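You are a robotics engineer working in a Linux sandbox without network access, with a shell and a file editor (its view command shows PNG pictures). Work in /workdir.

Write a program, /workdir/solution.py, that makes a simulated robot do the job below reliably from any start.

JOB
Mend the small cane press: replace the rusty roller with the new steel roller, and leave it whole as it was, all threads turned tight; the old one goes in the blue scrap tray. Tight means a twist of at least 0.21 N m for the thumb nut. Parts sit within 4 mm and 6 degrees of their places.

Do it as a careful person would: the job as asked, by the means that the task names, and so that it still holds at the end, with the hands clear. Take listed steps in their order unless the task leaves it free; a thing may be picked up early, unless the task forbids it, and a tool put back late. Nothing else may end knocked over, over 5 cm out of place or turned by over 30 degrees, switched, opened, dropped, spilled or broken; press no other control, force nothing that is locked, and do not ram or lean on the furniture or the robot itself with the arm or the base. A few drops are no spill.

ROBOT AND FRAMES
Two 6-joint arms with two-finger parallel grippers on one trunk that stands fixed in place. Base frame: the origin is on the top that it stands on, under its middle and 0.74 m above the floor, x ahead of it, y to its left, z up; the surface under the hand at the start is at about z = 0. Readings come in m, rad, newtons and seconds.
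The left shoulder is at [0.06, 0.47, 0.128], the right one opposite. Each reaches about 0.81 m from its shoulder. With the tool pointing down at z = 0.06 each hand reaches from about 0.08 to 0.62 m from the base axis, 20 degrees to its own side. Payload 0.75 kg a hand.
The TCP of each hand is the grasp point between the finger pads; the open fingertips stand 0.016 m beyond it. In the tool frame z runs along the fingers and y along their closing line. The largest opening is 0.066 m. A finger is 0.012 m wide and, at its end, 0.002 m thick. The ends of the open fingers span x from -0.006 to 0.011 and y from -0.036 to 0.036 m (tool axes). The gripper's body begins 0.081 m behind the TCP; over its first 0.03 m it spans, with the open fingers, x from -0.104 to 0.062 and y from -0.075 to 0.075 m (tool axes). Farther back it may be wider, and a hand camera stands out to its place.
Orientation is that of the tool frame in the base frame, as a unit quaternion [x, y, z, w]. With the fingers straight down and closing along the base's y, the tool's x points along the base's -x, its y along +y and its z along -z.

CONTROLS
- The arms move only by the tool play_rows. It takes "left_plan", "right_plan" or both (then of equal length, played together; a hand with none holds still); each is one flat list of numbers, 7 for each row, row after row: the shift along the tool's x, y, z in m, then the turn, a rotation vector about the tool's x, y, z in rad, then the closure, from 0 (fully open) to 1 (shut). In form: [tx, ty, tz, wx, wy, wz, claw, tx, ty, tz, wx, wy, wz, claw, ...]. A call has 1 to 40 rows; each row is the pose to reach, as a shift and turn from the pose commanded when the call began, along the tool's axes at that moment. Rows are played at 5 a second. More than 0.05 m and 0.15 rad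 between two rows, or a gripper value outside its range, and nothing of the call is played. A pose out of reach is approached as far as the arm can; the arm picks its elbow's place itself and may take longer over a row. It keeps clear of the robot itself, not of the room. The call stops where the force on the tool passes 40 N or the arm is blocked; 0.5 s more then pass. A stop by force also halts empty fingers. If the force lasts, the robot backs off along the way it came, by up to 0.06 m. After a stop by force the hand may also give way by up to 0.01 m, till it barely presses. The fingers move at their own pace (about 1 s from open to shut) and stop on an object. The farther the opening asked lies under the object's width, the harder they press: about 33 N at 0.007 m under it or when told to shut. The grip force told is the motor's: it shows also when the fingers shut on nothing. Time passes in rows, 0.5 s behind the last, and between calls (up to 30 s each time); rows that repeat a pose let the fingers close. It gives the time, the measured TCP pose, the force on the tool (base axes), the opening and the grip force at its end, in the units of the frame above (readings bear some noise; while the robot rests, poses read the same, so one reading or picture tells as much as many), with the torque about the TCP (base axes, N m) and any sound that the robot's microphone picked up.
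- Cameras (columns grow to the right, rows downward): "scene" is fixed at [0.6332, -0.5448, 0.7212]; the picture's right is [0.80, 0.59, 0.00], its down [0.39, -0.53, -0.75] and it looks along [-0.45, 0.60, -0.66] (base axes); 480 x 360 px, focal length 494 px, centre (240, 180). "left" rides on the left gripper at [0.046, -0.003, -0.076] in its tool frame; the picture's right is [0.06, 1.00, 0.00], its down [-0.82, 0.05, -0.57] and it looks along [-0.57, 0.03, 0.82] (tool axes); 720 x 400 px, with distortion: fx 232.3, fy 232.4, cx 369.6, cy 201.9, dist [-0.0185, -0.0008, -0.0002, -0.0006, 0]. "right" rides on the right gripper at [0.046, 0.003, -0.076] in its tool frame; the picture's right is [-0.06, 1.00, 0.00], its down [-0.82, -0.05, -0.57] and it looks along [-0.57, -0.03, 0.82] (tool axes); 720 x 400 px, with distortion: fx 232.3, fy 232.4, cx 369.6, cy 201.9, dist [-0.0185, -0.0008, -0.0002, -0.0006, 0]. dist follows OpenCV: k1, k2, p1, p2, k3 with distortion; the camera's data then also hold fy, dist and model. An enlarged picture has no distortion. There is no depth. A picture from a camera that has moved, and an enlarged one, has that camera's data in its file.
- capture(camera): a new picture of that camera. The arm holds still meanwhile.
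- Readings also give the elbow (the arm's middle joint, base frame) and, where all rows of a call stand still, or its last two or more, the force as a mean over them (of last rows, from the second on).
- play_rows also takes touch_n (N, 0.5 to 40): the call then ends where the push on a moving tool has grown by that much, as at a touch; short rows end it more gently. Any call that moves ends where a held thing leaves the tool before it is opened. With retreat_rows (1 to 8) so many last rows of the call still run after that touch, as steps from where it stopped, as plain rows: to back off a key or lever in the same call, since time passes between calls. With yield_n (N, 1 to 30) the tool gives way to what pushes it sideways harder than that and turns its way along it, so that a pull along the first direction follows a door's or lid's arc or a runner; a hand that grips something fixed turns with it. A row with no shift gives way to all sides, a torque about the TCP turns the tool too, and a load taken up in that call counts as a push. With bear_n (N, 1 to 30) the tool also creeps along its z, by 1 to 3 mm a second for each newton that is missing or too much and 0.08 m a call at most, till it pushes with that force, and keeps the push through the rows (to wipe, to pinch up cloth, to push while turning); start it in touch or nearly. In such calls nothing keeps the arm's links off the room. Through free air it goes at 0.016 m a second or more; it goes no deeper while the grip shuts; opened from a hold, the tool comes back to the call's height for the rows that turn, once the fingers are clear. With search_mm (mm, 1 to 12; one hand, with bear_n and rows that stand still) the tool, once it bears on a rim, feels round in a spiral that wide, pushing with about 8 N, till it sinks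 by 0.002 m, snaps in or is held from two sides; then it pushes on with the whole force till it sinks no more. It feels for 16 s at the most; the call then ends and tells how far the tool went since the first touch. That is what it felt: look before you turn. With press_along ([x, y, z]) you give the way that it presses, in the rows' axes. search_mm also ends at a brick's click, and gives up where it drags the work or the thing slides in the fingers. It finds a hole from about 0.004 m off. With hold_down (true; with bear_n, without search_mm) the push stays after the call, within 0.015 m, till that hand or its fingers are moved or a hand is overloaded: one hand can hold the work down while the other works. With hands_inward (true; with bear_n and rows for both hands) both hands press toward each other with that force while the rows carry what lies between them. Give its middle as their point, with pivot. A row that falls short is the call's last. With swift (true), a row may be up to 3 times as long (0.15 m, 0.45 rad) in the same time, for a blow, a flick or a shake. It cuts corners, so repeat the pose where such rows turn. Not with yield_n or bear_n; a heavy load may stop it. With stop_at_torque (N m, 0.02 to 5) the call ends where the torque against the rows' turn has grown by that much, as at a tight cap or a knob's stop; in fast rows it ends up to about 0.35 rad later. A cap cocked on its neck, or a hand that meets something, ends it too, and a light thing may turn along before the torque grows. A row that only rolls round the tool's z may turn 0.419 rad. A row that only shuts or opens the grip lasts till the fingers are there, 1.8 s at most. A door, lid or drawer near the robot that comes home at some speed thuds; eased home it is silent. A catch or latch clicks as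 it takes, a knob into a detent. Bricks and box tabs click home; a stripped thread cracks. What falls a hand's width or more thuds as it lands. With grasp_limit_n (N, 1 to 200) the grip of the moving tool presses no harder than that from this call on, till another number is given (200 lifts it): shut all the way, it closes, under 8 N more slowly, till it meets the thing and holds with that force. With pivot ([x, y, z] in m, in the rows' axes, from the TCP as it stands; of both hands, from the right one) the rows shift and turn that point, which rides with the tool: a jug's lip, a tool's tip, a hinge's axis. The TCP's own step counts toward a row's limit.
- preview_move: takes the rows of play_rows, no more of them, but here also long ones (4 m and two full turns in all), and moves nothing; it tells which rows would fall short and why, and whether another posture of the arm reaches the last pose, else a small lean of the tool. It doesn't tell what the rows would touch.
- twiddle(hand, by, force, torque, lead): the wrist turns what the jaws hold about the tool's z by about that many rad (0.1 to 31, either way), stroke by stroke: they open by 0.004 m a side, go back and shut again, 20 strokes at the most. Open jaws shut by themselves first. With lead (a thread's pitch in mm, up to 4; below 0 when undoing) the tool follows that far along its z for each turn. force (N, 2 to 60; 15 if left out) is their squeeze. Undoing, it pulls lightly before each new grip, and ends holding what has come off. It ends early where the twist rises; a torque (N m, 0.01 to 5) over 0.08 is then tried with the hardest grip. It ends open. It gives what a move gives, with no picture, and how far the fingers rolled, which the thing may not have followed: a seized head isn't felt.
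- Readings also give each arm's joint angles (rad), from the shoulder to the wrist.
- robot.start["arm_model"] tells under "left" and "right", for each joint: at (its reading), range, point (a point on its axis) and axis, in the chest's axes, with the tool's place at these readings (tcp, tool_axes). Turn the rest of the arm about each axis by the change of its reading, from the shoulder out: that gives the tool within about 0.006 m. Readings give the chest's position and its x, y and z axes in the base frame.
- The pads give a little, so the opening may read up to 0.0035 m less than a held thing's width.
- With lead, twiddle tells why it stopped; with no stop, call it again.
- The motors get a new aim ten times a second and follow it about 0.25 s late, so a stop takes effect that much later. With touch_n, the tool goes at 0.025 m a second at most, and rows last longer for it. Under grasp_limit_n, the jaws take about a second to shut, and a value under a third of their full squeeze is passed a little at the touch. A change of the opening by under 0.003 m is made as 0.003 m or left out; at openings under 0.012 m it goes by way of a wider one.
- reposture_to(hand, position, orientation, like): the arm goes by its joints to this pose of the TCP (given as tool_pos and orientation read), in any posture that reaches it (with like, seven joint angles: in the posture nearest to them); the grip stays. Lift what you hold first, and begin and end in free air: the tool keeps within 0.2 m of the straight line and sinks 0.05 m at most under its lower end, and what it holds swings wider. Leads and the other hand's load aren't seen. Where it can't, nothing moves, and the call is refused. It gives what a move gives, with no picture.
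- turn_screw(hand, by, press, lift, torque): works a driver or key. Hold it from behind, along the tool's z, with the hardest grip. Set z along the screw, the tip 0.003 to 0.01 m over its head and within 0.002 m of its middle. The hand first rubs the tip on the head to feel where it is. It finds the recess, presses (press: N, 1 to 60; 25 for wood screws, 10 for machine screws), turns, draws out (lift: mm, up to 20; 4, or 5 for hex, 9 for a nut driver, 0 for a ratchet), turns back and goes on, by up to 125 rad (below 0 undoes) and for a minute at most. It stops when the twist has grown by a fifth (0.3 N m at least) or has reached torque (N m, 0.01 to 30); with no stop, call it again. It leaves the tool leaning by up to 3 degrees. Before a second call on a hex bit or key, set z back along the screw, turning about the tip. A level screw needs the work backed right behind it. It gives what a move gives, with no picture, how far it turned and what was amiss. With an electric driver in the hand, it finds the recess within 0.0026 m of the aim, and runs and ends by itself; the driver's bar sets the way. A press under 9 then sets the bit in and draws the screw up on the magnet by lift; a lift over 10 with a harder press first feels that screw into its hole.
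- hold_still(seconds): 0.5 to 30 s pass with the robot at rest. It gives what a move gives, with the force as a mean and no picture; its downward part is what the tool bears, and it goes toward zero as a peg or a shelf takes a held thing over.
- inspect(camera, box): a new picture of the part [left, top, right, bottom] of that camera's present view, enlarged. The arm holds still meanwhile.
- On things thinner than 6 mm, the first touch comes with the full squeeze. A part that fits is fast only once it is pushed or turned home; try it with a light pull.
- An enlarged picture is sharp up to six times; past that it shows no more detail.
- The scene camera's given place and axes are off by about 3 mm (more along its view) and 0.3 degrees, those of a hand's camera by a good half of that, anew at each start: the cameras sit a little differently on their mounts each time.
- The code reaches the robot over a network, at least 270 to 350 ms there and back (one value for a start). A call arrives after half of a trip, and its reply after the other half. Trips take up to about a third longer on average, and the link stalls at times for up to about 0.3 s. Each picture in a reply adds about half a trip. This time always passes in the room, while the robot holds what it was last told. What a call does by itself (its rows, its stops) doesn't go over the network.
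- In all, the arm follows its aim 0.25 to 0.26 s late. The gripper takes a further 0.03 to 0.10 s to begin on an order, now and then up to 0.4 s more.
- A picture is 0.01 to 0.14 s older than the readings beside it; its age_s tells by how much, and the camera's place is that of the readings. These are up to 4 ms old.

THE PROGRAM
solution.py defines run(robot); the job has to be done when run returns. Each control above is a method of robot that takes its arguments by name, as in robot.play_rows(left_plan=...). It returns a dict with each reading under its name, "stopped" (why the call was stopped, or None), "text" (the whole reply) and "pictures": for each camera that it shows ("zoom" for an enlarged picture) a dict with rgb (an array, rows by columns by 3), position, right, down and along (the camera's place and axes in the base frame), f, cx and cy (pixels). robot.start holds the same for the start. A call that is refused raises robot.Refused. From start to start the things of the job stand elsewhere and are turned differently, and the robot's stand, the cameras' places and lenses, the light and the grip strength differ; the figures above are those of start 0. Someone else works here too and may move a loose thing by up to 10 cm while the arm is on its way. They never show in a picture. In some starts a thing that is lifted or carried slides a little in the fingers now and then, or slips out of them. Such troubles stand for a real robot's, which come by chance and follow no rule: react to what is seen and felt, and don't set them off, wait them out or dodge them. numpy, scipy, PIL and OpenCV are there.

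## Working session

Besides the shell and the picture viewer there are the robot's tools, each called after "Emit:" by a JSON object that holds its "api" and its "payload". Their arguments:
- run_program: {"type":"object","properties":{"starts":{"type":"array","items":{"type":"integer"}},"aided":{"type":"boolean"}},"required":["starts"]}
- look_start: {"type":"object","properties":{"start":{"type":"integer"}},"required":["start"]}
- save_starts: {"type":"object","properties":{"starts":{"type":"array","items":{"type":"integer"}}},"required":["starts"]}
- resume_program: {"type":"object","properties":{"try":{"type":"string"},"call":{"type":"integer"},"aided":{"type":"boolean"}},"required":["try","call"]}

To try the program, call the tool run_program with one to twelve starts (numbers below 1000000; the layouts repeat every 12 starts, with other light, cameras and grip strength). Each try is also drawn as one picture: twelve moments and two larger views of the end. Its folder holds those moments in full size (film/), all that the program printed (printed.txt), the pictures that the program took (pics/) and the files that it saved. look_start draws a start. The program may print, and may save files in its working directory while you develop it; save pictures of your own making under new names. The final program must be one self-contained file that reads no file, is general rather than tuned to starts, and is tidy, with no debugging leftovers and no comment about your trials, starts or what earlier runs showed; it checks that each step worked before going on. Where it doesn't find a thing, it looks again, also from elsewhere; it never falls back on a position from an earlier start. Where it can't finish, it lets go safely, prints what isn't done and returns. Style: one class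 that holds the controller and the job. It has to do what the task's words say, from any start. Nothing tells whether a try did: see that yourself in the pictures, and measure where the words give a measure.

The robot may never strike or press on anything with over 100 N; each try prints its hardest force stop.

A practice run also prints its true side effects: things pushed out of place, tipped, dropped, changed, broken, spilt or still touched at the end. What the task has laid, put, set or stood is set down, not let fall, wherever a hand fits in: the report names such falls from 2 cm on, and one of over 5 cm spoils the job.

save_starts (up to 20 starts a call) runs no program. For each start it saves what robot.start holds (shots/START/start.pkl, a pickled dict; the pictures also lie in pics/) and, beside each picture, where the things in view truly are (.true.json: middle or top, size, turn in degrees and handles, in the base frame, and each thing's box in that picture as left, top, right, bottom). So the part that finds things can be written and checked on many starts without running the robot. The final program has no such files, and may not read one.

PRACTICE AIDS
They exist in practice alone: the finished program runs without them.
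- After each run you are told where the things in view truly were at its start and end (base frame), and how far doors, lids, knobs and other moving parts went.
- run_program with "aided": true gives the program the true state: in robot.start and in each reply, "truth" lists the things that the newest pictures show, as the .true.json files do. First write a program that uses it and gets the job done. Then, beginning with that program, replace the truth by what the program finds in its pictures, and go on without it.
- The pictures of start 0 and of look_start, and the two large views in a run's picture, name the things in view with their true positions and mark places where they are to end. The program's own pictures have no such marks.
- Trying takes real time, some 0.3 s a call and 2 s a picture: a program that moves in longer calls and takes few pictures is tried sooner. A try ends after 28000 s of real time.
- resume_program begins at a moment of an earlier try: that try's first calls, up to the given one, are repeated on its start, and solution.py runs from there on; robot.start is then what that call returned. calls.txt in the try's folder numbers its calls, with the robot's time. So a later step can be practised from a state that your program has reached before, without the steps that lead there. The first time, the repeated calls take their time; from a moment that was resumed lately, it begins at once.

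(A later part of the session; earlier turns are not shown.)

Emit:
{"api": "run_program", "payload": {"starts": [0,2,3,6,7,9,10,11], "aided": true}}

```text
start 0: the program ran to its end; ended at 1212 s after 570 calls; force stops 0; side effects: none; picture: runs/016_start0/film.png
truly, at the start (base frame, m): new steel roller middle [0.174, -0.241, 0.036], turned 66.0 degrees; dark top roller middle [0.22, 0.003, 0.116], turned 90.0 degrees; press bridge middle [0.22, 0.0, 0.15], turned 90.0 degrees; thumb nut middle [0.244, -0.058, 0.162], turned 90.0 degrees; thumb nut middle [0.196, 0.058, 0.162], turned 90.0 degrees; rusty roller middle [0.22, 0.003, 0.066], turned 90.0 degrees; blue scrap tray inside top [0.196, 0.25, 0.004], turned 90.0 degrees; blue scrap tray middle [0.196, 0.25, 0.018], turned 90.0 degrees; roller rest middle [0.1, -0.215, 0.021], turned 66.0 degrees
truly, at the end (base frame, m): new steel roller middle [0.22, 0.005, 0.066], turned 90.0 degrees; dark top roller middle [0.22, 0.003, 0.116], turned 90.0 degrees; press bridge middle [0.22, -0.001, 0.15], turned 90.0 degrees; thumb nut middle [0.244, -0.058, 0.162], turned 27.0 degrees; thumb nut middle [0.196, 0.058, 0.162], turned 52.0 degrees; rusty roller middle [0.198, 0.251, 0.027], turned 90.0 degrees; blue scrap tray inside top [0.197, 0.25, 0.004], turned 90.0 degrees; blue scrap tray middle [0.197, 0.25, 0.018], turned 90.0 degrees

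start 2: the program ran to its end; ended at 1553 s after 774 calls; force stops 0; side effects: none; picture: runs/016_start2/film.png
truly, at the start (base frame, m): new steel roller middle [0.112, -0.22, 0.036], turned 96.0 degrees; dark top roller middle [0.17, 0.003, 0.116], turned 90.0 degrees; press bridge middle [0.17, 0.0, 0.15], turned 90.0 degrees; thumb nut middle [0.194, -0.058, 0.162], turned 90.0 degrees; thumb nut middle [0.146, 0.058, 0.162], turned 90.0 degrees; rusty roller middle [0.17, 0.003, 0.066], turned 90.0 degrees; blue scrap tray inside top [0.22, 0.292, 0.004], turned 83.0 degrees; blue scrap tray middle [0.22, 0.292, 0.018], turned 83.0 degrees; roller rest middle [0.035, -0.234, 0.021], turned 96.0 degrees
truly, at the end (base frame, m): new steel roller middle [0.17, 0.005, 0.066], turned 90.0 degrees; dark top roller middle [0.17, 0.004, 0.116], turned 90.0 degrees; press bridge middle [0.17, -0.001, 0.15], turned 90.0 degrees; thumb nut middle [0.194, -0.058, 0.162], turned 27.0 degrees; thumb nut middle [0.146, 0.058, 0.162], turned -10.0 degrees; rusty roller middle [0.22, 0.293, 0.027], turned 83.0 degrees; blue scrap tray inside top [0.22, 0.292, 0.004], turned 83.0 degrees; blue scrap tray middle [0.22, 0.292, 0.018], turned 83.0 degrees

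start 3: the program ran to its end; ended at 1133 s after 500 calls; force stops 0; side effects: none; picture: runs/016_start3/film.png
truly, at the start (base frame, m): new steel roller middle [0.206, -0.275, 0.036], turned 87.0 degrees; dark top roller middle [0.17, -0.047, 0.116], turned 90.0 degrees; press bridge middle [0.17, -0.05, 0.15], turned 90.0 degrees; thumb nut middle [0.194, -0.108, 0.162], turned 90.0 degrees; thumb nut middle [0.146, 0.008, 0.162], turned 90.0 degrees; rusty roller middle [0.17, -0.047, 0.066], turned 90.0 degrees; blue scrap tray inside top [0.156, 0.195, 0.004], turned 88.0 degrees; roller rest middle [0.127, -0.276, 0.021], turned 87.0 degrees; blue scrap tray middle [0.156, 0.195, 0.018], turned 88.0 degrees
truly, at the end (base frame, m): new steel roller middle [0.17, -0.047, 0.066], turned 90.0 degrees; dark top roller middle [0.17, -0.045, 0.116], turned 90.0 degrees; press bridge middle [0.17, -0.05, 0.15], turned 90.0 degrees; thumb nut middle [0.194, -0.108, 0.162], turned 20.0 degrees; thumb nut middle [0.146, 0.008, 0.162], turned 21.0 degrees; rusty roller middle [0.158, 0.195, 0.027], turned 88.0 degrees; blue scrap tray inside top [0.156, 0.195, 0.004], turned 88.0 degrees; roller rest middle [0.128, -0.275, 0.021], turned 87.0 degrees; blue scrap tray middle [0.156, 0.195, 0.018], turned 88.0 degrees

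start 6: the program crashed; ended at 958 s after 443 calls; force stops 0; side effects: none; picture: runs/016_start6/film.png
truly, at the start (base frame, m): new steel roller middle [0.319, -0.171, 0.036], turned 101.0 degrees; dark top roller middle [0.22, 0.004, 0.116], turned 90.0 degrees; press bridge middle [0.22, 0.0, 0.15], turned 90.0 degrees; thumb nut middle [0.244, -0.058, 0.162], turned 90.0 degrees; thumb nut middle [0.196, 0.058, 0.162], turned 90.0 degrees; rusty roller middle [0.22, 0.004, 0.066], turned 90.0 degrees; blue scrap tray inside top [0.158, 0.259, 0.004], turned 107.0 degrees; blue scrap tray middle [0.158, 0.259, 0.018], turned 107.0 degrees; roller rest middle [0.244, -0.191, 0.021], turned 101.0 degrees
truly, at the end (base frame, m): new steel roller middle [0.22, 0.004, 0.066], turned 90.0 degrees; dark top roller middle [0.22, 0.004, 0.116], turned 90.0 degrees; press bridge middle [0.22, 0.0, 0.15], turned 90.0 degrees; thumb nut middle [0.244, -0.058, 0.162], turned 59.0 degrees; thumb nut middle [0.26, 0.146, 0.012], turned 60.0 degrees; rusty roller middle [0.157, 0.257, 0.027], turned 107.0 degrees; blue scrap tray middle [0.159, 0.258, 0.018], turned 107.0 degrees; roller rest middle [0.243, -0.191, 0.021], turned 101.0 degrees
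Traceback (most recent call last):
  File "solution.py", line 1331, in run
    m.mend()
    ~~~~~~^^
  File "solution.py", line 1254, in mend
    self.steps(0)
    ~~~~~~~~~~^^^
  File "solution.py", line 1260, in steps
    self.transfer(hand, name, base)
    ~~~~~~~~~~~~~^^^^^^^^^^^^^^^^^^
  File "solution.py", line 1236, in transfer
    self.recover(hand, name)
    ~~~~~~~~~~~~^^^^^^^^^^^^
  File "solution.py", line 1228, in recover
    self.seek(hand, other)
    ~~~~~~~~~^^^^^^^^^^^^^
  File "solution.py", line 930, in seek
    for base, pose in [("press", thing.seat)] + [("rest", thing.notch)] * ("roller" in name):
                                                          ^^^^^^^^^^^
AttributeError: 'types.SimpleNamespace' object has no attribute 'notch'

start 7: the program ran to its end; ended at 1427 s after 651 calls; force stops 0; side effects: none; picture: runs/016_start7/film.png
truly, at the start (base frame, m): new steel roller middle [0.25, -0.265, 0.036], turned 74.0 degrees; dark top roller middle [0.17, 0.003, 0.116], turned 90.0 degrees; press bridge middle [0.17, 0.0, 0.15], turned 90.0 degrees; thumb nut middle [0.194, -0.058, 0.162], turned 90.0 degrees; thumb nut middle [0.146, 0.058, 0.162], turned 90.0 degrees; rusty roller middle [0.17, 0.003, 0.066], turned 90.0 degrees; blue scrap tray inside top [0.209, 0.265, 0.004], turned 85.0 degrees; blue scrap tray middle [0.209, 0.265, 0.018], turned 85.0 degrees; roller rest middle [0.174, -0.248, 0.021], turned 74.0 degrees
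truly, at the end (base frame, m): new steel roller middle [0.17, 0.005, 0.066], turned 90.0 degrees; dark top roller middle [0.17, 0.004, 0.116], turned 90.0 degrees; press bridge middle [0.171, -0.001, 0.15], turned 90.0 degrees; thumb nut middle [0.194, -0.058, 0.162], turned -3.0 degrees; thumb nut middle [0.146, 0.058, 0.162], turned 23.0 degrees; rusty roller middle [0.21, 0.267, 0.027], turned 85.0 degrees; blue scrap tray inside top [0.209, 0.265, 0.004], turned 85.0 degrees; blue scrap tray middle [0.209, 0.265, 0.018], turned 85.0 degrees; roller rest middle [0.174, -0.248, 0.021], turned 74.0 degrees

start 9: the program ran to its end; ended at 1310 s after 615 calls; force stops 0; side effects: none; picture: runs/016_start9/film.png
truly, at the start (base frame, m): new steel roller middle [0.222, -0.238, 0.036], turned 83.0 degrees; dark top roller middle [0.22, -0.047, 0.116], turned 90.0 degrees; press bridge middle [0.22, -0.05, 0.15], turned 90.0 degrees; thumb nut middle [0.244, -0.108, 0.162], turned 90.0 degrees; thumb nut middle [0.196, 0.008, 0.162], turned 90.0 degrees; rusty roller middle [0.22, -0.047, 0.066], turned 90.0 degrees; roller rest middle [0.144, -0.234, 0.021], turned 83.0 degrees; blue scrap tray middle [0.122, 0.238, 0.018], turned 89.0 degrees
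truly, at the end (base frame, m): new steel roller middle [0.22, -0.045, 0.066], turned 90.0 degrees; dark top roller middle [0.22, -0.046, 0.116], turned 90.0 degrees; press bridge middle [0.22, -0.049, 0.15], turned 90.0 degrees; thumb nut middle [0.244, -0.108, 0.162], turned 27.0 degrees; thumb nut middle [0.196, 0.008, 0.162], turned 50.0 degrees; rusty roller middle [0.125, 0.236, 0.027], turned 89.0 degrees; blue scrap tray inside top [0.122, 0.238, 0.004], turned 89.0 degrees; blue scrap tray middle [0.122, 0.238, 0.018], turned 89.0 degrees; roller rest middle [0.144, -0.234, 0.021], turned 83.0 degrees

start 10: the program ran to its end; ended at 1208 s after 549 calls; force stops 0; side effects: none; picture: runs/016_start10/film.png
truly, at the start (base frame, m): new steel roller middle [0.238, -0.248, 0.036], turned 89.0 degrees; dark top roller middle [0.17, -0.047, 0.116], turned 90.0 degrees; press bridge middle [0.17, -0.05, 0.15], turned 90.0 degrees; thumb nut middle [0.194, -0.108, 0.162], turned 90.0 degrees; thumb nut middle [0.146, 0.008, 0.162], turned 90.0 degrees; rusty roller middle [0.17, -0.047, 0.066], turned 90.0 degrees; blue scrap tray inside top [0.157, 0.248, 0.004], turned 68.0 degrees; roller rest middle [0.16, -0.251, 0.021], turned 89.0 degrees; blue scrap tray middle [0.157, 0.248, 0.018], turned 68.0 degrees
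truly, at the end (base frame, m): new steel roller middle [0.17, -0.047, 0.066], turned 90.0 degrees; dark top roller middle [0.17, -0.045, 0.116], turned 90.0 degrees; press bridge middle [0.171, -0.05, 0.15], turned 90.0 degrees; thumb nut middle [0.194, -0.108, 0.162], turned -2.0 degrees; thumb nut middle [0.146, 0.008, 0.162], turned 22.0 degrees; rusty roller middle [0.16, 0.247, 0.027], turned 68.0 degrees; blue scrap tray inside top [0.157, 0.248, 0.004], turned 68.0 degrees; roller rest middle [0.16, -0.253, 0.021], turned 88.0 degrees; blue scrap tray middle [0.157, 0.248, 0.018], turned 68.0 degrees

start 11: the program ran to its end; ended at 812 s after 418 calls; force stops 0; side effects: mill lower is still touched; picture: runs/016_start11/film.png
truly, at the start (base frame, m): new steel roller middle [0.3, -0.291, 0.036], turned 77.0 degrees; dark top roller middle [0.22, 0.004, 0.116], turned 90.0 degrees; press bridge middle [0.22, 0.0, 0.15], turned 90.0 degrees; thumb nut middle [0.244, -0.058, 0.162], turned 90.0 degrees; thumb nut middle [0.196, 0.058, 0.162], turned 90.0 degrees; rusty roller middle [0.22, 0.004, 0.066], turned 90.0 degrees; blue scrap tray inside top [0.257, 0.271, 0.004], turned 86.0 degrees; roller rest middle [0.223, -0.278, 0.021], turned 77.0 degrees; blue scrap tray middle [0.257, 0.271, 0.018], turned 86.0 degrees
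truly, at the end (base frame, m): new steel roller middle [0.221, 0.004, 0.134], turned 91.0 degrees; dark top roller middle [0.224, -0.271, 0.038], turned 77.0 degrees; press bridge middle [0.344, 0.004, 0.026], turned 90.0 degrees; thumb nut middle [0.323, -0.124, 0.012], turned 31.0 degrees; thumb nut middle [0.333, 0.118, 0.012], turned 60.0 degrees; rusty roller middle [0.261, 0.268, 0.027], turned 86.0 degrees; blue scrap tray inside top [0.257, 0.271, 0.004], turned 86.0 degrees; blue scrap tray middle [0.257, 0.271, 0.018], turned 86.0 degrees; roller rest middle [0.223, -0.278, 0.021], turned 77.0 degrees; leaflet middle [-0.188, 0.063, 0.133], turned 91.0 degrees
FAILED the new roller does not go down to its place
```

```bash
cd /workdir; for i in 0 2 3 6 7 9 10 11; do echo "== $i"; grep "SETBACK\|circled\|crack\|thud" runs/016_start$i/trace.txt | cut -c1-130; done
```

```text
== 0
[264] SETBACK the new roller has caught on a cheek [([0.219, 0.004, 0.156], 90.0, 12)]
[278] SETBACK the new roller has caught on a cheek [([0.22, 0.002, 0.153], 90.0, 0)]
[347] SETBACK the top roller does not go down to its place [([0.22, 0.004, 0.128], 90.0, 54)]
[371] SETBACK the top roller does not go down to its place [([0.22, 0.004, 0.128], 90.0, 54)]
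== 2
[271] SETBACK the new roller does not go down to its place [([0.171, 0.004, 0.135], 90.0, 1)]
[296] SETBACK the new roller does not go down to its place [([0.169, 0.003, 0.127], 90.0, 1)]
[318] SETBACK the new roller does not go down to its place [([0.17, 0.004, 0.144], 90.0, 2)]
[335] SETBACK the new roller does not go down to its place [([0.17, 0.004, 0.143], 90.0, 1)]
[361] SETBACK the new roller does not go down to its place [([0.169, 0.004, 0.143], 90.0, 1)]
[452] SETBACK the top roller does not go down to its place [([0.17, 0.004, 0.134], 90.0, 59)]
[472] SETBACK the top roller does not go down to its place [([0.17, 0.004, 0.136], 90.0, 55)]
[527] SETBACK the top roller does not go down to its place [([0.17, 0.005, 0.134], 90.0, 93)]
[544] SETBACK the top roller does not go down to its place [([0.17, 0.003, 0.144], 90.0, 92)]
[566] SETBACK the top roller does not go down to its place [([0.17, 0.004, 0.139], 90.0, 92)]
[633] circled 0.0015 0.0032215173469125336
[635] circled 0.003 0.0037194915821636143
[637] circled 0.0045 0.0032265228144847113
== 3
[186] SETBACK the top roller does not go down to its place [([0.129, -0.268, 0.044], 86.0, 8)]
== 6
[438] SETBACK the back nut is not where it was [([0.244, -0.058, 0.162], 59.0, 0), ([0.26, 0.146, 0.012], 60.0, 0)]
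== 7
[272] SETBACK the new roller does not go down to its place [([0.17, 0.003, 0.148], 90.0, 11)]
[346] SETBACK the new roller does not go down to its place [([0.17, 0.004, 0.075], 90.0, 5)]
[399] SETBACK the new roller does not go down to its place [([0.17, 0.005, 0.155], 90.0, 3)]
== 9
[191] SETBACK the top roller does not go down to its place [([0.146, -0.227, 0.043], 83.0, 3)]
[342] SETBACK the top roller does not go down to its place [([0.22, -0.046, 0.155], 90.0, 56)]
[362] SETBACK the top roller does not go down to its place [([0.221, -0.046, 0.145], 89.0, 56)]
[379] SETBACK the top roller does not go down to its place [([0.22, -0.047, 0.146], 89.0, 56)]
[408] SETBACK the top roller does not go down to its place [([0.22, -0.045, 0.123], 90.0, 56)]
[567] circled 0.0015 0.00019217948170238697
== 10
[279] SETBACK the new roller does not go down to its place [([0.17, -0.047, 0.074], 90.0, 6)]
[421] circled 0.0015 3.5397983093043983e-06
== 11
[264] SETBACK the new roller does not go down to its place [([0.221, 0.003, 0.112], 91.0, 2)]
[286] SETBACK the new roller does not go down to its place [([0.22, 0.003, 0.126], 90.0, 1)]
[307] SETBACK the new roller does not go down to its place [([0.22, 0.004, 0.147], 90.0, 4)]
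[366] SETBACK the new roller does not go down to its place [([0.222, 0.003, 0.123], 90.0, 2)]
[393] SETBACK the new roller does not go down to its place [([0.221, 0.004, 0.137], 90.0, 1)]
[418] SETBACK the new roller does not go down to its place [([0.221, 0.004, 0.134], 91.0, 7)]
```

```bash
cd /workdir; awk '/checkpoint new roller held/{f=1} f' runs/016_start11/trace.txt | sed 's/ q \[.*\] F/ F/; s/change.*now/now/' | head -34 | cut -c1-160
```

```text
[243] checkpoint new roller held t=525 cpu 39
[244] play right 4 to [  79.  -295.9  235. ] miss [ 0.4  0.2 -1.2] [-0.   0.1  0. ] F [0.6, 1.7, -11.9] gap 42.0
[245] play right 11 to [ 91.2 -39.2 235. ] miss [-0.7 -3.6  3.6] [0.7 0.6 0.5] F [-10.1, -19.2, -15.5] gap 42.0
[246] press right fit 0.83 len 797 surprise at tool [ 0.2 -0.3 -0.4] [ 0.2 -0.2 -0. ]
[247] play right 5 to [  0.7  -0.3 235. ] miss [-1.9 -0.5  7.9] [ 1.8 -2.   0. ] F [4.7, 17.4, -0.8] gap 42.0
[248] play right 3 to [  0.7  -0.3 183.1] miss [-0.8 -2.5 -0. ] [ 0.  -0.2  0.1] F [2.2, 7.7, 0.6] gap 42.0
[249] held new roller fit 0.55 len 753 now [-1.2  0.6  1.5] [-0.1 -2.5 -0.2] at [  2.5   0.5 180.1] [([0.223, 0.004, 0.181], 91.0, 3)]
[250] play right 2 to [  0.6  -0.2 171.5] miss [-1.2  0.3  4. ] [-0.1  0.4 -0. ] F [7.3, 23.3, -0.4] gap 42.0
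[251] play right 1 to [  0.6  -0.2 171.5] miss [-0.6 -0.3  3.5] [-0.1  0.4 -0. ] F [5.9, 22.1, -1.9] gap 42.0
[251] above [([0.221, 0.003, 0.166], 91.0, 3)] [  0.3   0.4 165.5]
[252] play right 2 to [  0.6  -0.2 161. ] miss [ 0.6 -0.5  3.4] [-0.1  0.4  0. ] F [6.6, 21.6, -1.4] gap 42.0
[253] play right 1 to [  0.6  -0.2 154.5] miss [ 0.  -0.6  1.7] [-0.   0.2  0. ] F [6.1, 20.7, -1.9] gap 42.0
[254] held new roller fit 0.59 len 764 now [ 1.4  0.2 -0.5] [-0.1 -0.3 -0.7] at [  1.2  -2.6 152.4] [([0.221, 0.003, 0.151], 91.0, 3)]
[255] play right 2 to [  0.6  -0.2 145.8] miss [0.1 0.  0. ] [-0.1  0.1  0. ] F [7.9, 20.6, -3.2] gap 42.0
[256] play right 2 to [  0.6  -0.2 138.8] miss [ 0.3  0.2 -1.4] [-0.1 -0.   0. ] F [6.5, 17.9, -2.7] gap 42.0
[257] play right 2 to [  0.6  -0.2 133.2] miss [ 0.4  0.3 -1.8] [-0.  -0.1  0.1] F [1.2, 4.6, -0.4] gap 42.0
[258] play right 2 to [  0.6  -0.2 128. ] miss [ 0.4  0.1 -3.3] [ 0.1 -0.2  0.1] F [0.8, 3.4, -0.7] gap 42.0
[259] play right 2 to [  0.6  -0.2 124.2] miss [ 0.1  0.  -2.9] [ 0.  -0.3 -0.4] F [0.4, 4.2, -0.9] gap 42.0
[260] play right 2 to [  0.6  -0.2 120.2] miss [ 0.3  0.2 -1.8] [ 0.  -0.3 -0.4] F [1.6, 5.1, -0.9] gap 42.0
[261] play right 2 to [  0.6  -0.2 115. ] miss [ 0.4  0.1 -2.8] [ 0.2 -0.4 -0.2] F [2.1, 4.5, -1.1] gap 42.0
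[262] play right 2 to [  0.6  -0.2 110.7] miss [ 0.5  0.1 -3.4] [ 0.3 -0.5 -0.1] F [2.7, 4.2, -0.8] gap 42.0
[263] play right 2 to [  0.6  -0.2 107.1] miss [ 0.1 -0.4 -6.7] [ 0.4 -0.5 -0. ] F [-0.7, -3.5, -1.9] gap 42.0
[264] ended 45.281877879695394 [([0.221, 0.003, 0.112], 91.0, 2)] [  0.9  -2.4 113.4]
[264] SETBACK the new roller does not go down to its place [([0.221, 0.003, 0.112], 91.0, 2)]
[264] checkpoint setback t=564 cpu 45
[265] play right 13 to [  1.   0. 210.] miss [ 2.   1.5 -3.2] [-0.1 -0.5 -0.4] F [-5.9, -20.0, -13.6] gap 42.0
[266] held new roller fit 0.76 len 789 now [-0.9 -0.  -0.4] [-0.   0.3  0.2] at [ -0.5  -1.8 212.5] [([0.219, 0.002, 0.212], 91.0, 2)]
[267] play right 2 to [ -0.5  -1.6 235. ] miss [ 1.1  0.5 -2.3] [ 0.5 -1.1  0.1] F [-0.6, -2.1, -12.6] gap 42.0
[268] play right 4 to [ 90.  -39.8 235. ] miss [ 0.8 -0.9 -6.4] [-0.1 -1.3  0.1] F [-10.2, -17.6, -14.1] gap 42.0
[269] press right fit 0.82 len 768 surprise at tool [0.2 0.2 0.1] [ 0.  -0.  -0.1]
[270] play right 4 to [ -0.    0.1 235. ] miss [-0.7 -0.3 -0.8] [ 0.6  0.2 -0.1] F [-5.9, -19.2, -15.1] gap 42.0
[271] play right 4 to [ -0.    0.1 180.6] miss [-0.3 -0.1  5.9] [-0.1  0.7  0.2] F [6.7, 21.5, -1.2] gap 42.0
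[272] held new roller fit 0.81 len 785 now [-0.9  0.  -0.5] [-0.   0.4 -0.1] at [  0.1   0.3 174.3] [([0.22, 0.004, 0.173], 90.0, 1)]
[273] play right 1 to [  0.    0.1 169.5] miss [0.5 0.1 0.6] [0.1 0.  0.2] F [6.3, 21.2, -1.8] gap 42.0
```

```bash
cd /workdir; ls dev runs; wc -l dev/*.py solution.py; cat dev/build.sh
```

```text
dev:
KEEP
P_press.pkl
a_core.py
b_models.py
ba0.py
base0.py
build.sh
c_vision.py
d_arm.py
e_ctl.py
f_job.py
fitgeo.py
fitrest.py
geo0.py
geo1.py
geo2.py
groups.pkl
kin.py
mont.py
off.py
old
t1.py
t10.py
t11.py
t12.py
t13.py
t14.py
t15.py
t16.py
t17.py
t18.py
t19.py
t2.py
t20.py
t21.py
t22.py
t23.py
t24.py
t3.py
t4.py
t5.py
t6.py
t7.py
t8.py
t9.py
util.py
vis0.py
x_depth.py
x_exp.py
x_nut.py
z_debug.py

runs:
002_start1
003_start0
003_start10
003_start7
004_start10
005_start9
006_start7
006_start9
007_start9
008_start2
008_start9
009_start2
009_start9
010_start9
011_start0
011_start1
011_start6
012_start0
012_start1
012_start3
012_start6
013_start1
014_start0
014_start1
014_start10
014_start11
014_start2
014_start3
014_start4
014_start5
014_start6
014_start7
014_start8
014_start9
015_start8
016_start0
016_start10
016_start11
016_start2
016_start3
016_start6
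016_start7
016_start9
   121 dev/a_core.py
   111 dev/b_models.py
    42 dev/ba0.py
    44 dev/base0.py
   249 dev/c_vision.py
    85 dev/d_arm.py
   310 dev/e_ctl.py
   386 dev/f_job.py
    46 dev/fitgeo.py
    38 dev/fitrest.py
    42 dev/geo0.py
    25 dev/geo1.py
    16 dev/geo2.py
    20 dev/kin.py
    14 dev/mont.py
    29 dev/off.py
    12 dev/t1.py
    18 dev/t10.py
    19 dev/t11.py
    28 dev/t12.py
    17 dev/t13.py
    15 dev/t14.py
    12 dev/t15.py
    17 dev/t16.py
    10 dev/t17.py
    10 dev/t18.py
     8 dev/t19.py
    19 dev/t2.py
     9 dev/t20.py
     9 dev/t21.py
    15 dev/t22.py
     8 dev/t23.py
    32 dev/t24.py
    21 dev/t3.py
    18 dev/t4.py
    26 dev/t5.py
    27 dev/t6.py
    42 dev/t7.py
     8 dev/t8.py
     9 dev/t9.py
    34 dev/util.py
   101 dev/vis0.py
    30 dev/x_depth.py
     8 dev/x_exp.py
    28 dev/x_nut.py
    63 dev/z_debug.py
  1333 solution.py
  3584 total
#!/bin/bash
cd /workdir/dev; cat a_core.py b_models.py c_vision.py d_arm.py e_ctl.py $(ls f_*.py 2>/dev/null) z_debug.py "$@" > ../solution.py; python3 -m py_compile ../solution.py
```

```bash
cd /workdir/dev; cat a_core.py b_models.py
```

```text
"""Mend the cane press: swap the rusty roller for the new one and close the press again."""
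from types import SimpleNamespace as Record

import cv2
import numpy as np
from scipy.spatial import ConvexHull
from scipy.spatial.transform import Rotation

MM, DEG = 1e-3, np.pi / 180


# ---------------------------------------------------------------- poses (4 x 4) and twists (shift, rotation vector)

def frame(position=(0, 0, 0), axes=None):
    pose = np.eye(4)
    pose[:3, 3] = position
    if axes is not None:
        pose[:3, :3] = axes
    return pose


def turn(axis, angle):
    return frame(axes=Rotation.from_euler(axis, angle).as_matrix())


def shift(x=0.0, y=0.0, z=0.0):
    return frame((x, y, z))


def at(x, y, z):
    """A shift given in mm."""
    return frame(np.array([x, y, z]) * MM)


def inverse(pose):
    return frame(-pose[:3, :3].T @ pose[:3, 3], pose[:3, :3].T)


def apply(pose, points):
    return np.asarray(points) @ pose[:3, :3].T + pose[:3, 3]


def from_twist(twist):
    return frame(twist[:3], Rotation.from_rotvec(twist[3:]).as_matrix())


def to_twist(pose):
    return np.r_[pose[:3, 3], Rotation.from_matrix(pose[:3, :3]).as_rotvec()]


def heading(pose):
    return np.arctan2(pose[1, 0], pose[0, 0])


def adjoint(pose):
    axes = pose[:3, :3]
    return np.block([[axes, np.cross(pose[:3, 3], axes.T).T], [np.zeros((3, 3)), axes]])


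def spread(pose, millimetres, degrees):
    """Covariance of a pose that is unsure by so much along and about its own axes, alike or axis by axis."""
    root = adjoint(pose) * np.r_[np.ones(3) * millimetres * MM, np.ones(3) * degrees * DEG]
    return root @ root.T


def carry(pose, covariance):
    return adjoint(pose) @ covariance @ adjoint(pose).T


# ---------------------------------------------------------------- shapes, as unions of convex solids given in mm

GREEN, DARK, BLUE, RUST, WOOD, STEEL, BRASS, PLAIN = range(8)


def box(x0, x1, y0, y1, z0, z1, radius=0):
    bevel = ((1, 0.414, 0.414), (0.414, 1, 0.414), (0.414, 0.414, 1)) if radius else ((0, 0, 0),)
    return np.array([(x + sx * radius * (a - 1), y + sy * radius * (b - 1), z + sz * radius * (c - 1))
                     for x, sx in ((x0, -1), (x1, 1)) for y, sy in ((y0, -1), (y1, 1))
                     for z, sz in ((z0, -1), (z1, 1)) for a, b, c in bevel], float)


def rod(axis, centre, radius, start, end, sides=20):
    angle = np.arange(sides) * 2 * np.pi / sides
    ring = np.c_[np.cos(angle), np.sin(angle)] * radius * 2 / (1 + np.cos(np.pi / sides)) + centre
    return np.vstack([np.insert(ring, axis, a, 1) for a in (start, end)])


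def slab(outline_xz, y0, y1):
    return np.array([(x, y, z) for x, z in outline_xz for y in (y0, y1)], float)


def moved(solids, pose):
    return [(apply(pose, points * MM) / MM, paint, weight) for points, paint, weight in solids]


def shape(solids):
    """Planes and edges of (points, paint, weight of its edges) solids; one of weight 0 only hides."""
    planes, edges, normals, owner, corners = [], [], [], [], []
    for index, (points, _, _) in enumerate(solids):
        hull = ConvexHull(np.asarray(points) * MM)
        faces, first = hull.equations, sum(map(len, corners))
        planes.append(faces[np.unique(np.round(faces, 5) + 0.0, axis=0, return_index=True)[1]])
        for i, (triangle, neighbours) in enumerate(zip(hull.simplices, hull.neighbors)):
            for corner, j in enumerate(neighbours):
                if j > i and faces[i, :3] @ faces[j, :3] < 0.9999:
                    edges.append(np.delete(triangle, corner) + first)
                    normals.append((faces[i, :3], faces[j, :3]))
                    owner.append(index)
        corners.append(hull.points)
    normals = np.array(normals)
    return Record(planes=np.vstack(planes), starts=np.cumsum([0] + [len(p) for p in planes[:-1]]), solids=corners,
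                  corners=np.vstack(corners), edges=np.array(edges), normals=normals, owner=np.array(owner),
                  sharp=(normals[:, 0] * normals[:, 1]).sum(1) < 0.66, paint=np.array([s[1] for s in solids]),
                  weight=np.array([s[2] for s in solids], float))


def clearance(body, pose, points):
    """A low estimate of how far the nearest of some points lies outside a shape."""
    heights = apply(inverse(pose), points) @ body.planes[:, :3].T + body.planes[:, 3]
    return np.maximum.reduceat(heights, body.starts, 1).min()


def press_solids():
    """The frame of the press: z up from the table, y along the rollers toward the hand wheel."""
    solids = [(box(-60, 60, -85, 115, 0, 12, 2), GREEN, 1), (box(47.6, 49.6, -51.4, 51.4, 13, 35.4), PLAIN, 1),
              (box(-49.6, 47.6, -51.4, 51.4, 12, 35.3), PLAIN, 0), (rod(1, (-34, 55), 30, 94, 104, 12), GREEN, 0),
              (rod(1, (-34, 55), 9, 60, 100, 8), STEEL, 0), (rod(1, (-20, 72), 8, 100, 136, 8), DARK, 0),
              (box(-12, 12, -107, -85, 0, 3), GREEN, 1), (box(-12, 12, 115, 137, 0, 3), GREEN, 1),
              (rod(2, (0, -97), 4.5, 3, 6, 12), STEEL, 1), (rod(2, (0, 127), 4.5, 3, 6, 12), STEEL, 1)]
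    for side in (1, -1):
        faces = (52 * side, 64 * side)
        solids += [(slab([(-46, 12), (46, 12), (41.3, 60), (-41.3, 60)], *faces), GREEN, 1)]
        for s in (1, -1):
            solids += [(slab([(6.4 * s, 60), (41.3 * s, 60), (36 * s, 114), (6.4 * s, 114)], *faces), GREEN, 1),
                       (slab([(8.4 * s, 114), (36 * s, 114), (36 * s, 142), (11.4 * s, 142), (8.4 * s, 137)], *faces), GREEN, 1)]
        stud = (-24 * side, 58 * side)
        solids += [(np.vstack([rod(2, stud, 3.9, 142, 166.7, 12), rod(2, stud, 2.9, 166.7, 167.7, 12)]), STEEL, 1)]
    return solids


def roller_solids(journal, paint, gear_paint):
    barrel = np.vstack([rod(1, (0, 0), 22.35, -48, 48, 24), rod(1, (0, 0), 20.4, -50, 50, 24)])
    return [(barrel, paint, 1), (rod(1, (0, 0), journal, -70.2, 68.3, 16), paint, 1),
            (rod(1, (0, 0), 24.2, 68.3, 78.3), gear_paint, 0.3)]


def bridge_solids():
    """The origin is the middle of the plate's upper face."""
    tongue = [(-5.4, -25.3), (5.4, -25.3), (7.7, -19), (-7.7, -19), (7.7, -8), (-7.7, -8)]
    return [(box(-36, 36, -72, 72, -8, 0), GREEN, 1), (box(-7.8, 7.8, -17.8, 17.8, -3, 26, 2.9), GREEN, 1),
            (slab(tongue, 52, 64), BRASS, 1), (slab(tongue, -64, -52), BRASS, 1),
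            (rod(2, (24, -58), 4.9, -1, 0.05, 16), PLAIN, 1), (rod(2, (-24, 58), 4.9, -1, 0.05, 16), PLAIN, 1)]


def nut_solids():
    """The origin is the middle of the hub's foot."""
    lobes = [np.array([(15.5 * np.cos(a), 15.5 * np.sin(a), z) for lobe in range(first, 360, 60)
                       for a in (lobe + np.array([-2.2, 2.2])) * DEG for z in (9.6, 24)]) for first in (0, 30)]
    return [(six, DARK, 0.7) for six in lobes] + [(rod(2, (0, 0), 8.7, 0, 9.6), BRASS, 0.5), (rod(2, (0, 0), 4.4, 23, 24.05), PLAIN, 1)]


def rest_solids():
    """The origin is under its middle; x points to the notch of the new roller."""
    solids = [(box(-105, 105, -70.3, 66.3, 0, 5.4), WOOD, 1)]
    for rail in ((53.3, 63), (-63, -53.3)):
        solids += [(box(-100, 100, *rail, 5.4, 29.8), WOOD, 1)]
        solids += [(box(notch + 9 * s, notch + 20 * s, *rail, 29.8, 40.8), WOOD, 1) for notch in (-78, 0, 78) for s in (1, -1)]
    return solids


def tray_solids():
    arc = np.linspace(0, np.pi / 2, 4)
    return [(np.array([(sx * (55 - inset + 10 * np.cos(a)), sy * (90 - inset + 10 * np.sin(a)), z) for inset, z in ((4, 0), (0, 35))
                       for sx in (1, -1) for sy in (1, -1) for a in arc]), BLUE, 1)]


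def trunk_solids():
    """The robot's pole and the feet of its arms."""
    solids = [(rod(2, (0, 0), 50, 0, 90, 12), PLAIN, 0), (rod(2, (0, 0), 20, 0, 600, 8), PLAIN, 0)]
    return solids + [(rod(2, (60, y), radius, 0, top, 12), DARK, 0) for y in (-470, 470) for radius, top in ((105, 12), (60, 160))]


def finger_solids(gap):
    """The two fingers in the tool's frame."""
    wedge = ((14.8, (-1.9, 8.1), (0, 1.6)), (-35, (-20, 17.7), (5, 24.7)))
    root = ((-35, (-23, 24), (5, 26)), (-62, (-31, 28), (5, 28)))
    return [(np.array([(x, side * (gap / MM / 2 + y), z) for z, xs, ys in part for x in xs for y in ys]), DARK, weight)
            for side in (1, -1) for part, weight in ((wedge, 1), (root, 0))]


def palm_solids():
    """The gripper's body in the tool's frame: rail, camera housing, camera and wrist."""
    return [(box(*size), DARK, 0) for size in ((-33, 33, -75, 75, -111, -70), (-104, -30, -22, 22, -145, -81),
                                               (33, 62, -9, 9, -95, -74), (-35, 35, -35, 35, -220, -111))]


def hand_points(gap):
    """Points all over the hand, for checking that it has room."""
    shares = np.linspace(0, 1, 7)[:, None, None, None]
    return np.vstack([np.unique((shares * points + (1 - shares) * points[:, None]).reshape(-1, 3).round(), axis=0)
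                      for points, _, _ in finger_solids(gap) + palm_solids()[:3]]) * MM


def fixture(solids, paint, symmetry):
    return Record(solids=solids, paint=paint, symmetry=symmetry, lies=[np.eye(4)], base="table", pose=None)


def roller(journal, paint, gear_paint, height, notch):
    return Record(solids=roller_solids(journal, paint, gear_paint), paint=paint, symmetry=1, base="press", pose=at(0, 0, height),
                  seat=at(0, 0, height), grip=at(0, 1, 1), width=41.8 * MM, weight=3.0, entry=(164 - height) * MM,
                  notch=at(notch, 0, 30 + journal), lies=[at(0, 0, 23.5) @ turn("x", 1.4 * DEG)])


def nut(x, y):
    return Record(solids=nut_solids(), paint=DARK, symmetry=12, base="press", pose=at(x, y, 150), seat=at(x, y, 150),
                  grip=at(0, 0, 23), width=29.5 * MM, weight=0.3, entry=19 * MM, lies=[np.eye(4)])


def catalogue():
    """All things, each with the base that it is on and its pose there. A seat is a part's pose in the press, the entry
    is how far above that it first may touch, and the lies are the ways in which it rests on the table."""
    things = {"press": fixture(press_solids(), GREEN, 1), "tray": fixture(tray_solids(), BLUE, 2), "rest": fixture(rest_solids(), WOOD, 1),
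              "trunk": fixture(trunk_solids(), DARK, 1),
              "rusty roller": roller(6, RUST, RUST, 66, -78), "new roller": roller(6, STEEL, STEEL, 66, 78),
              "top roller": roller(8, DARK, BRASS, 116, 0), "front nut": nut(24, -58), "back nut": nut(-24, 58),
              "bridge": Record(solids=bridge_solids(), paint=GREEN, symmetry=2, base="press", pose=at(0, 0, 150), seat=at(0, 0, 150),
                               grip=at(0, 0, 19), width=15.4 * MM, weight=1.0, entry=27 * MM, lies=[at(0, 0, 25.3)])}
    things["new roller"].base, things["new roller"].pose = "rest", things["new roller"].notch
    things["trunk"].pose = np.eye(4)
    for thing in things.values():
        thing.shape, thing.lost = shape(thing.solids), False
    return things
```

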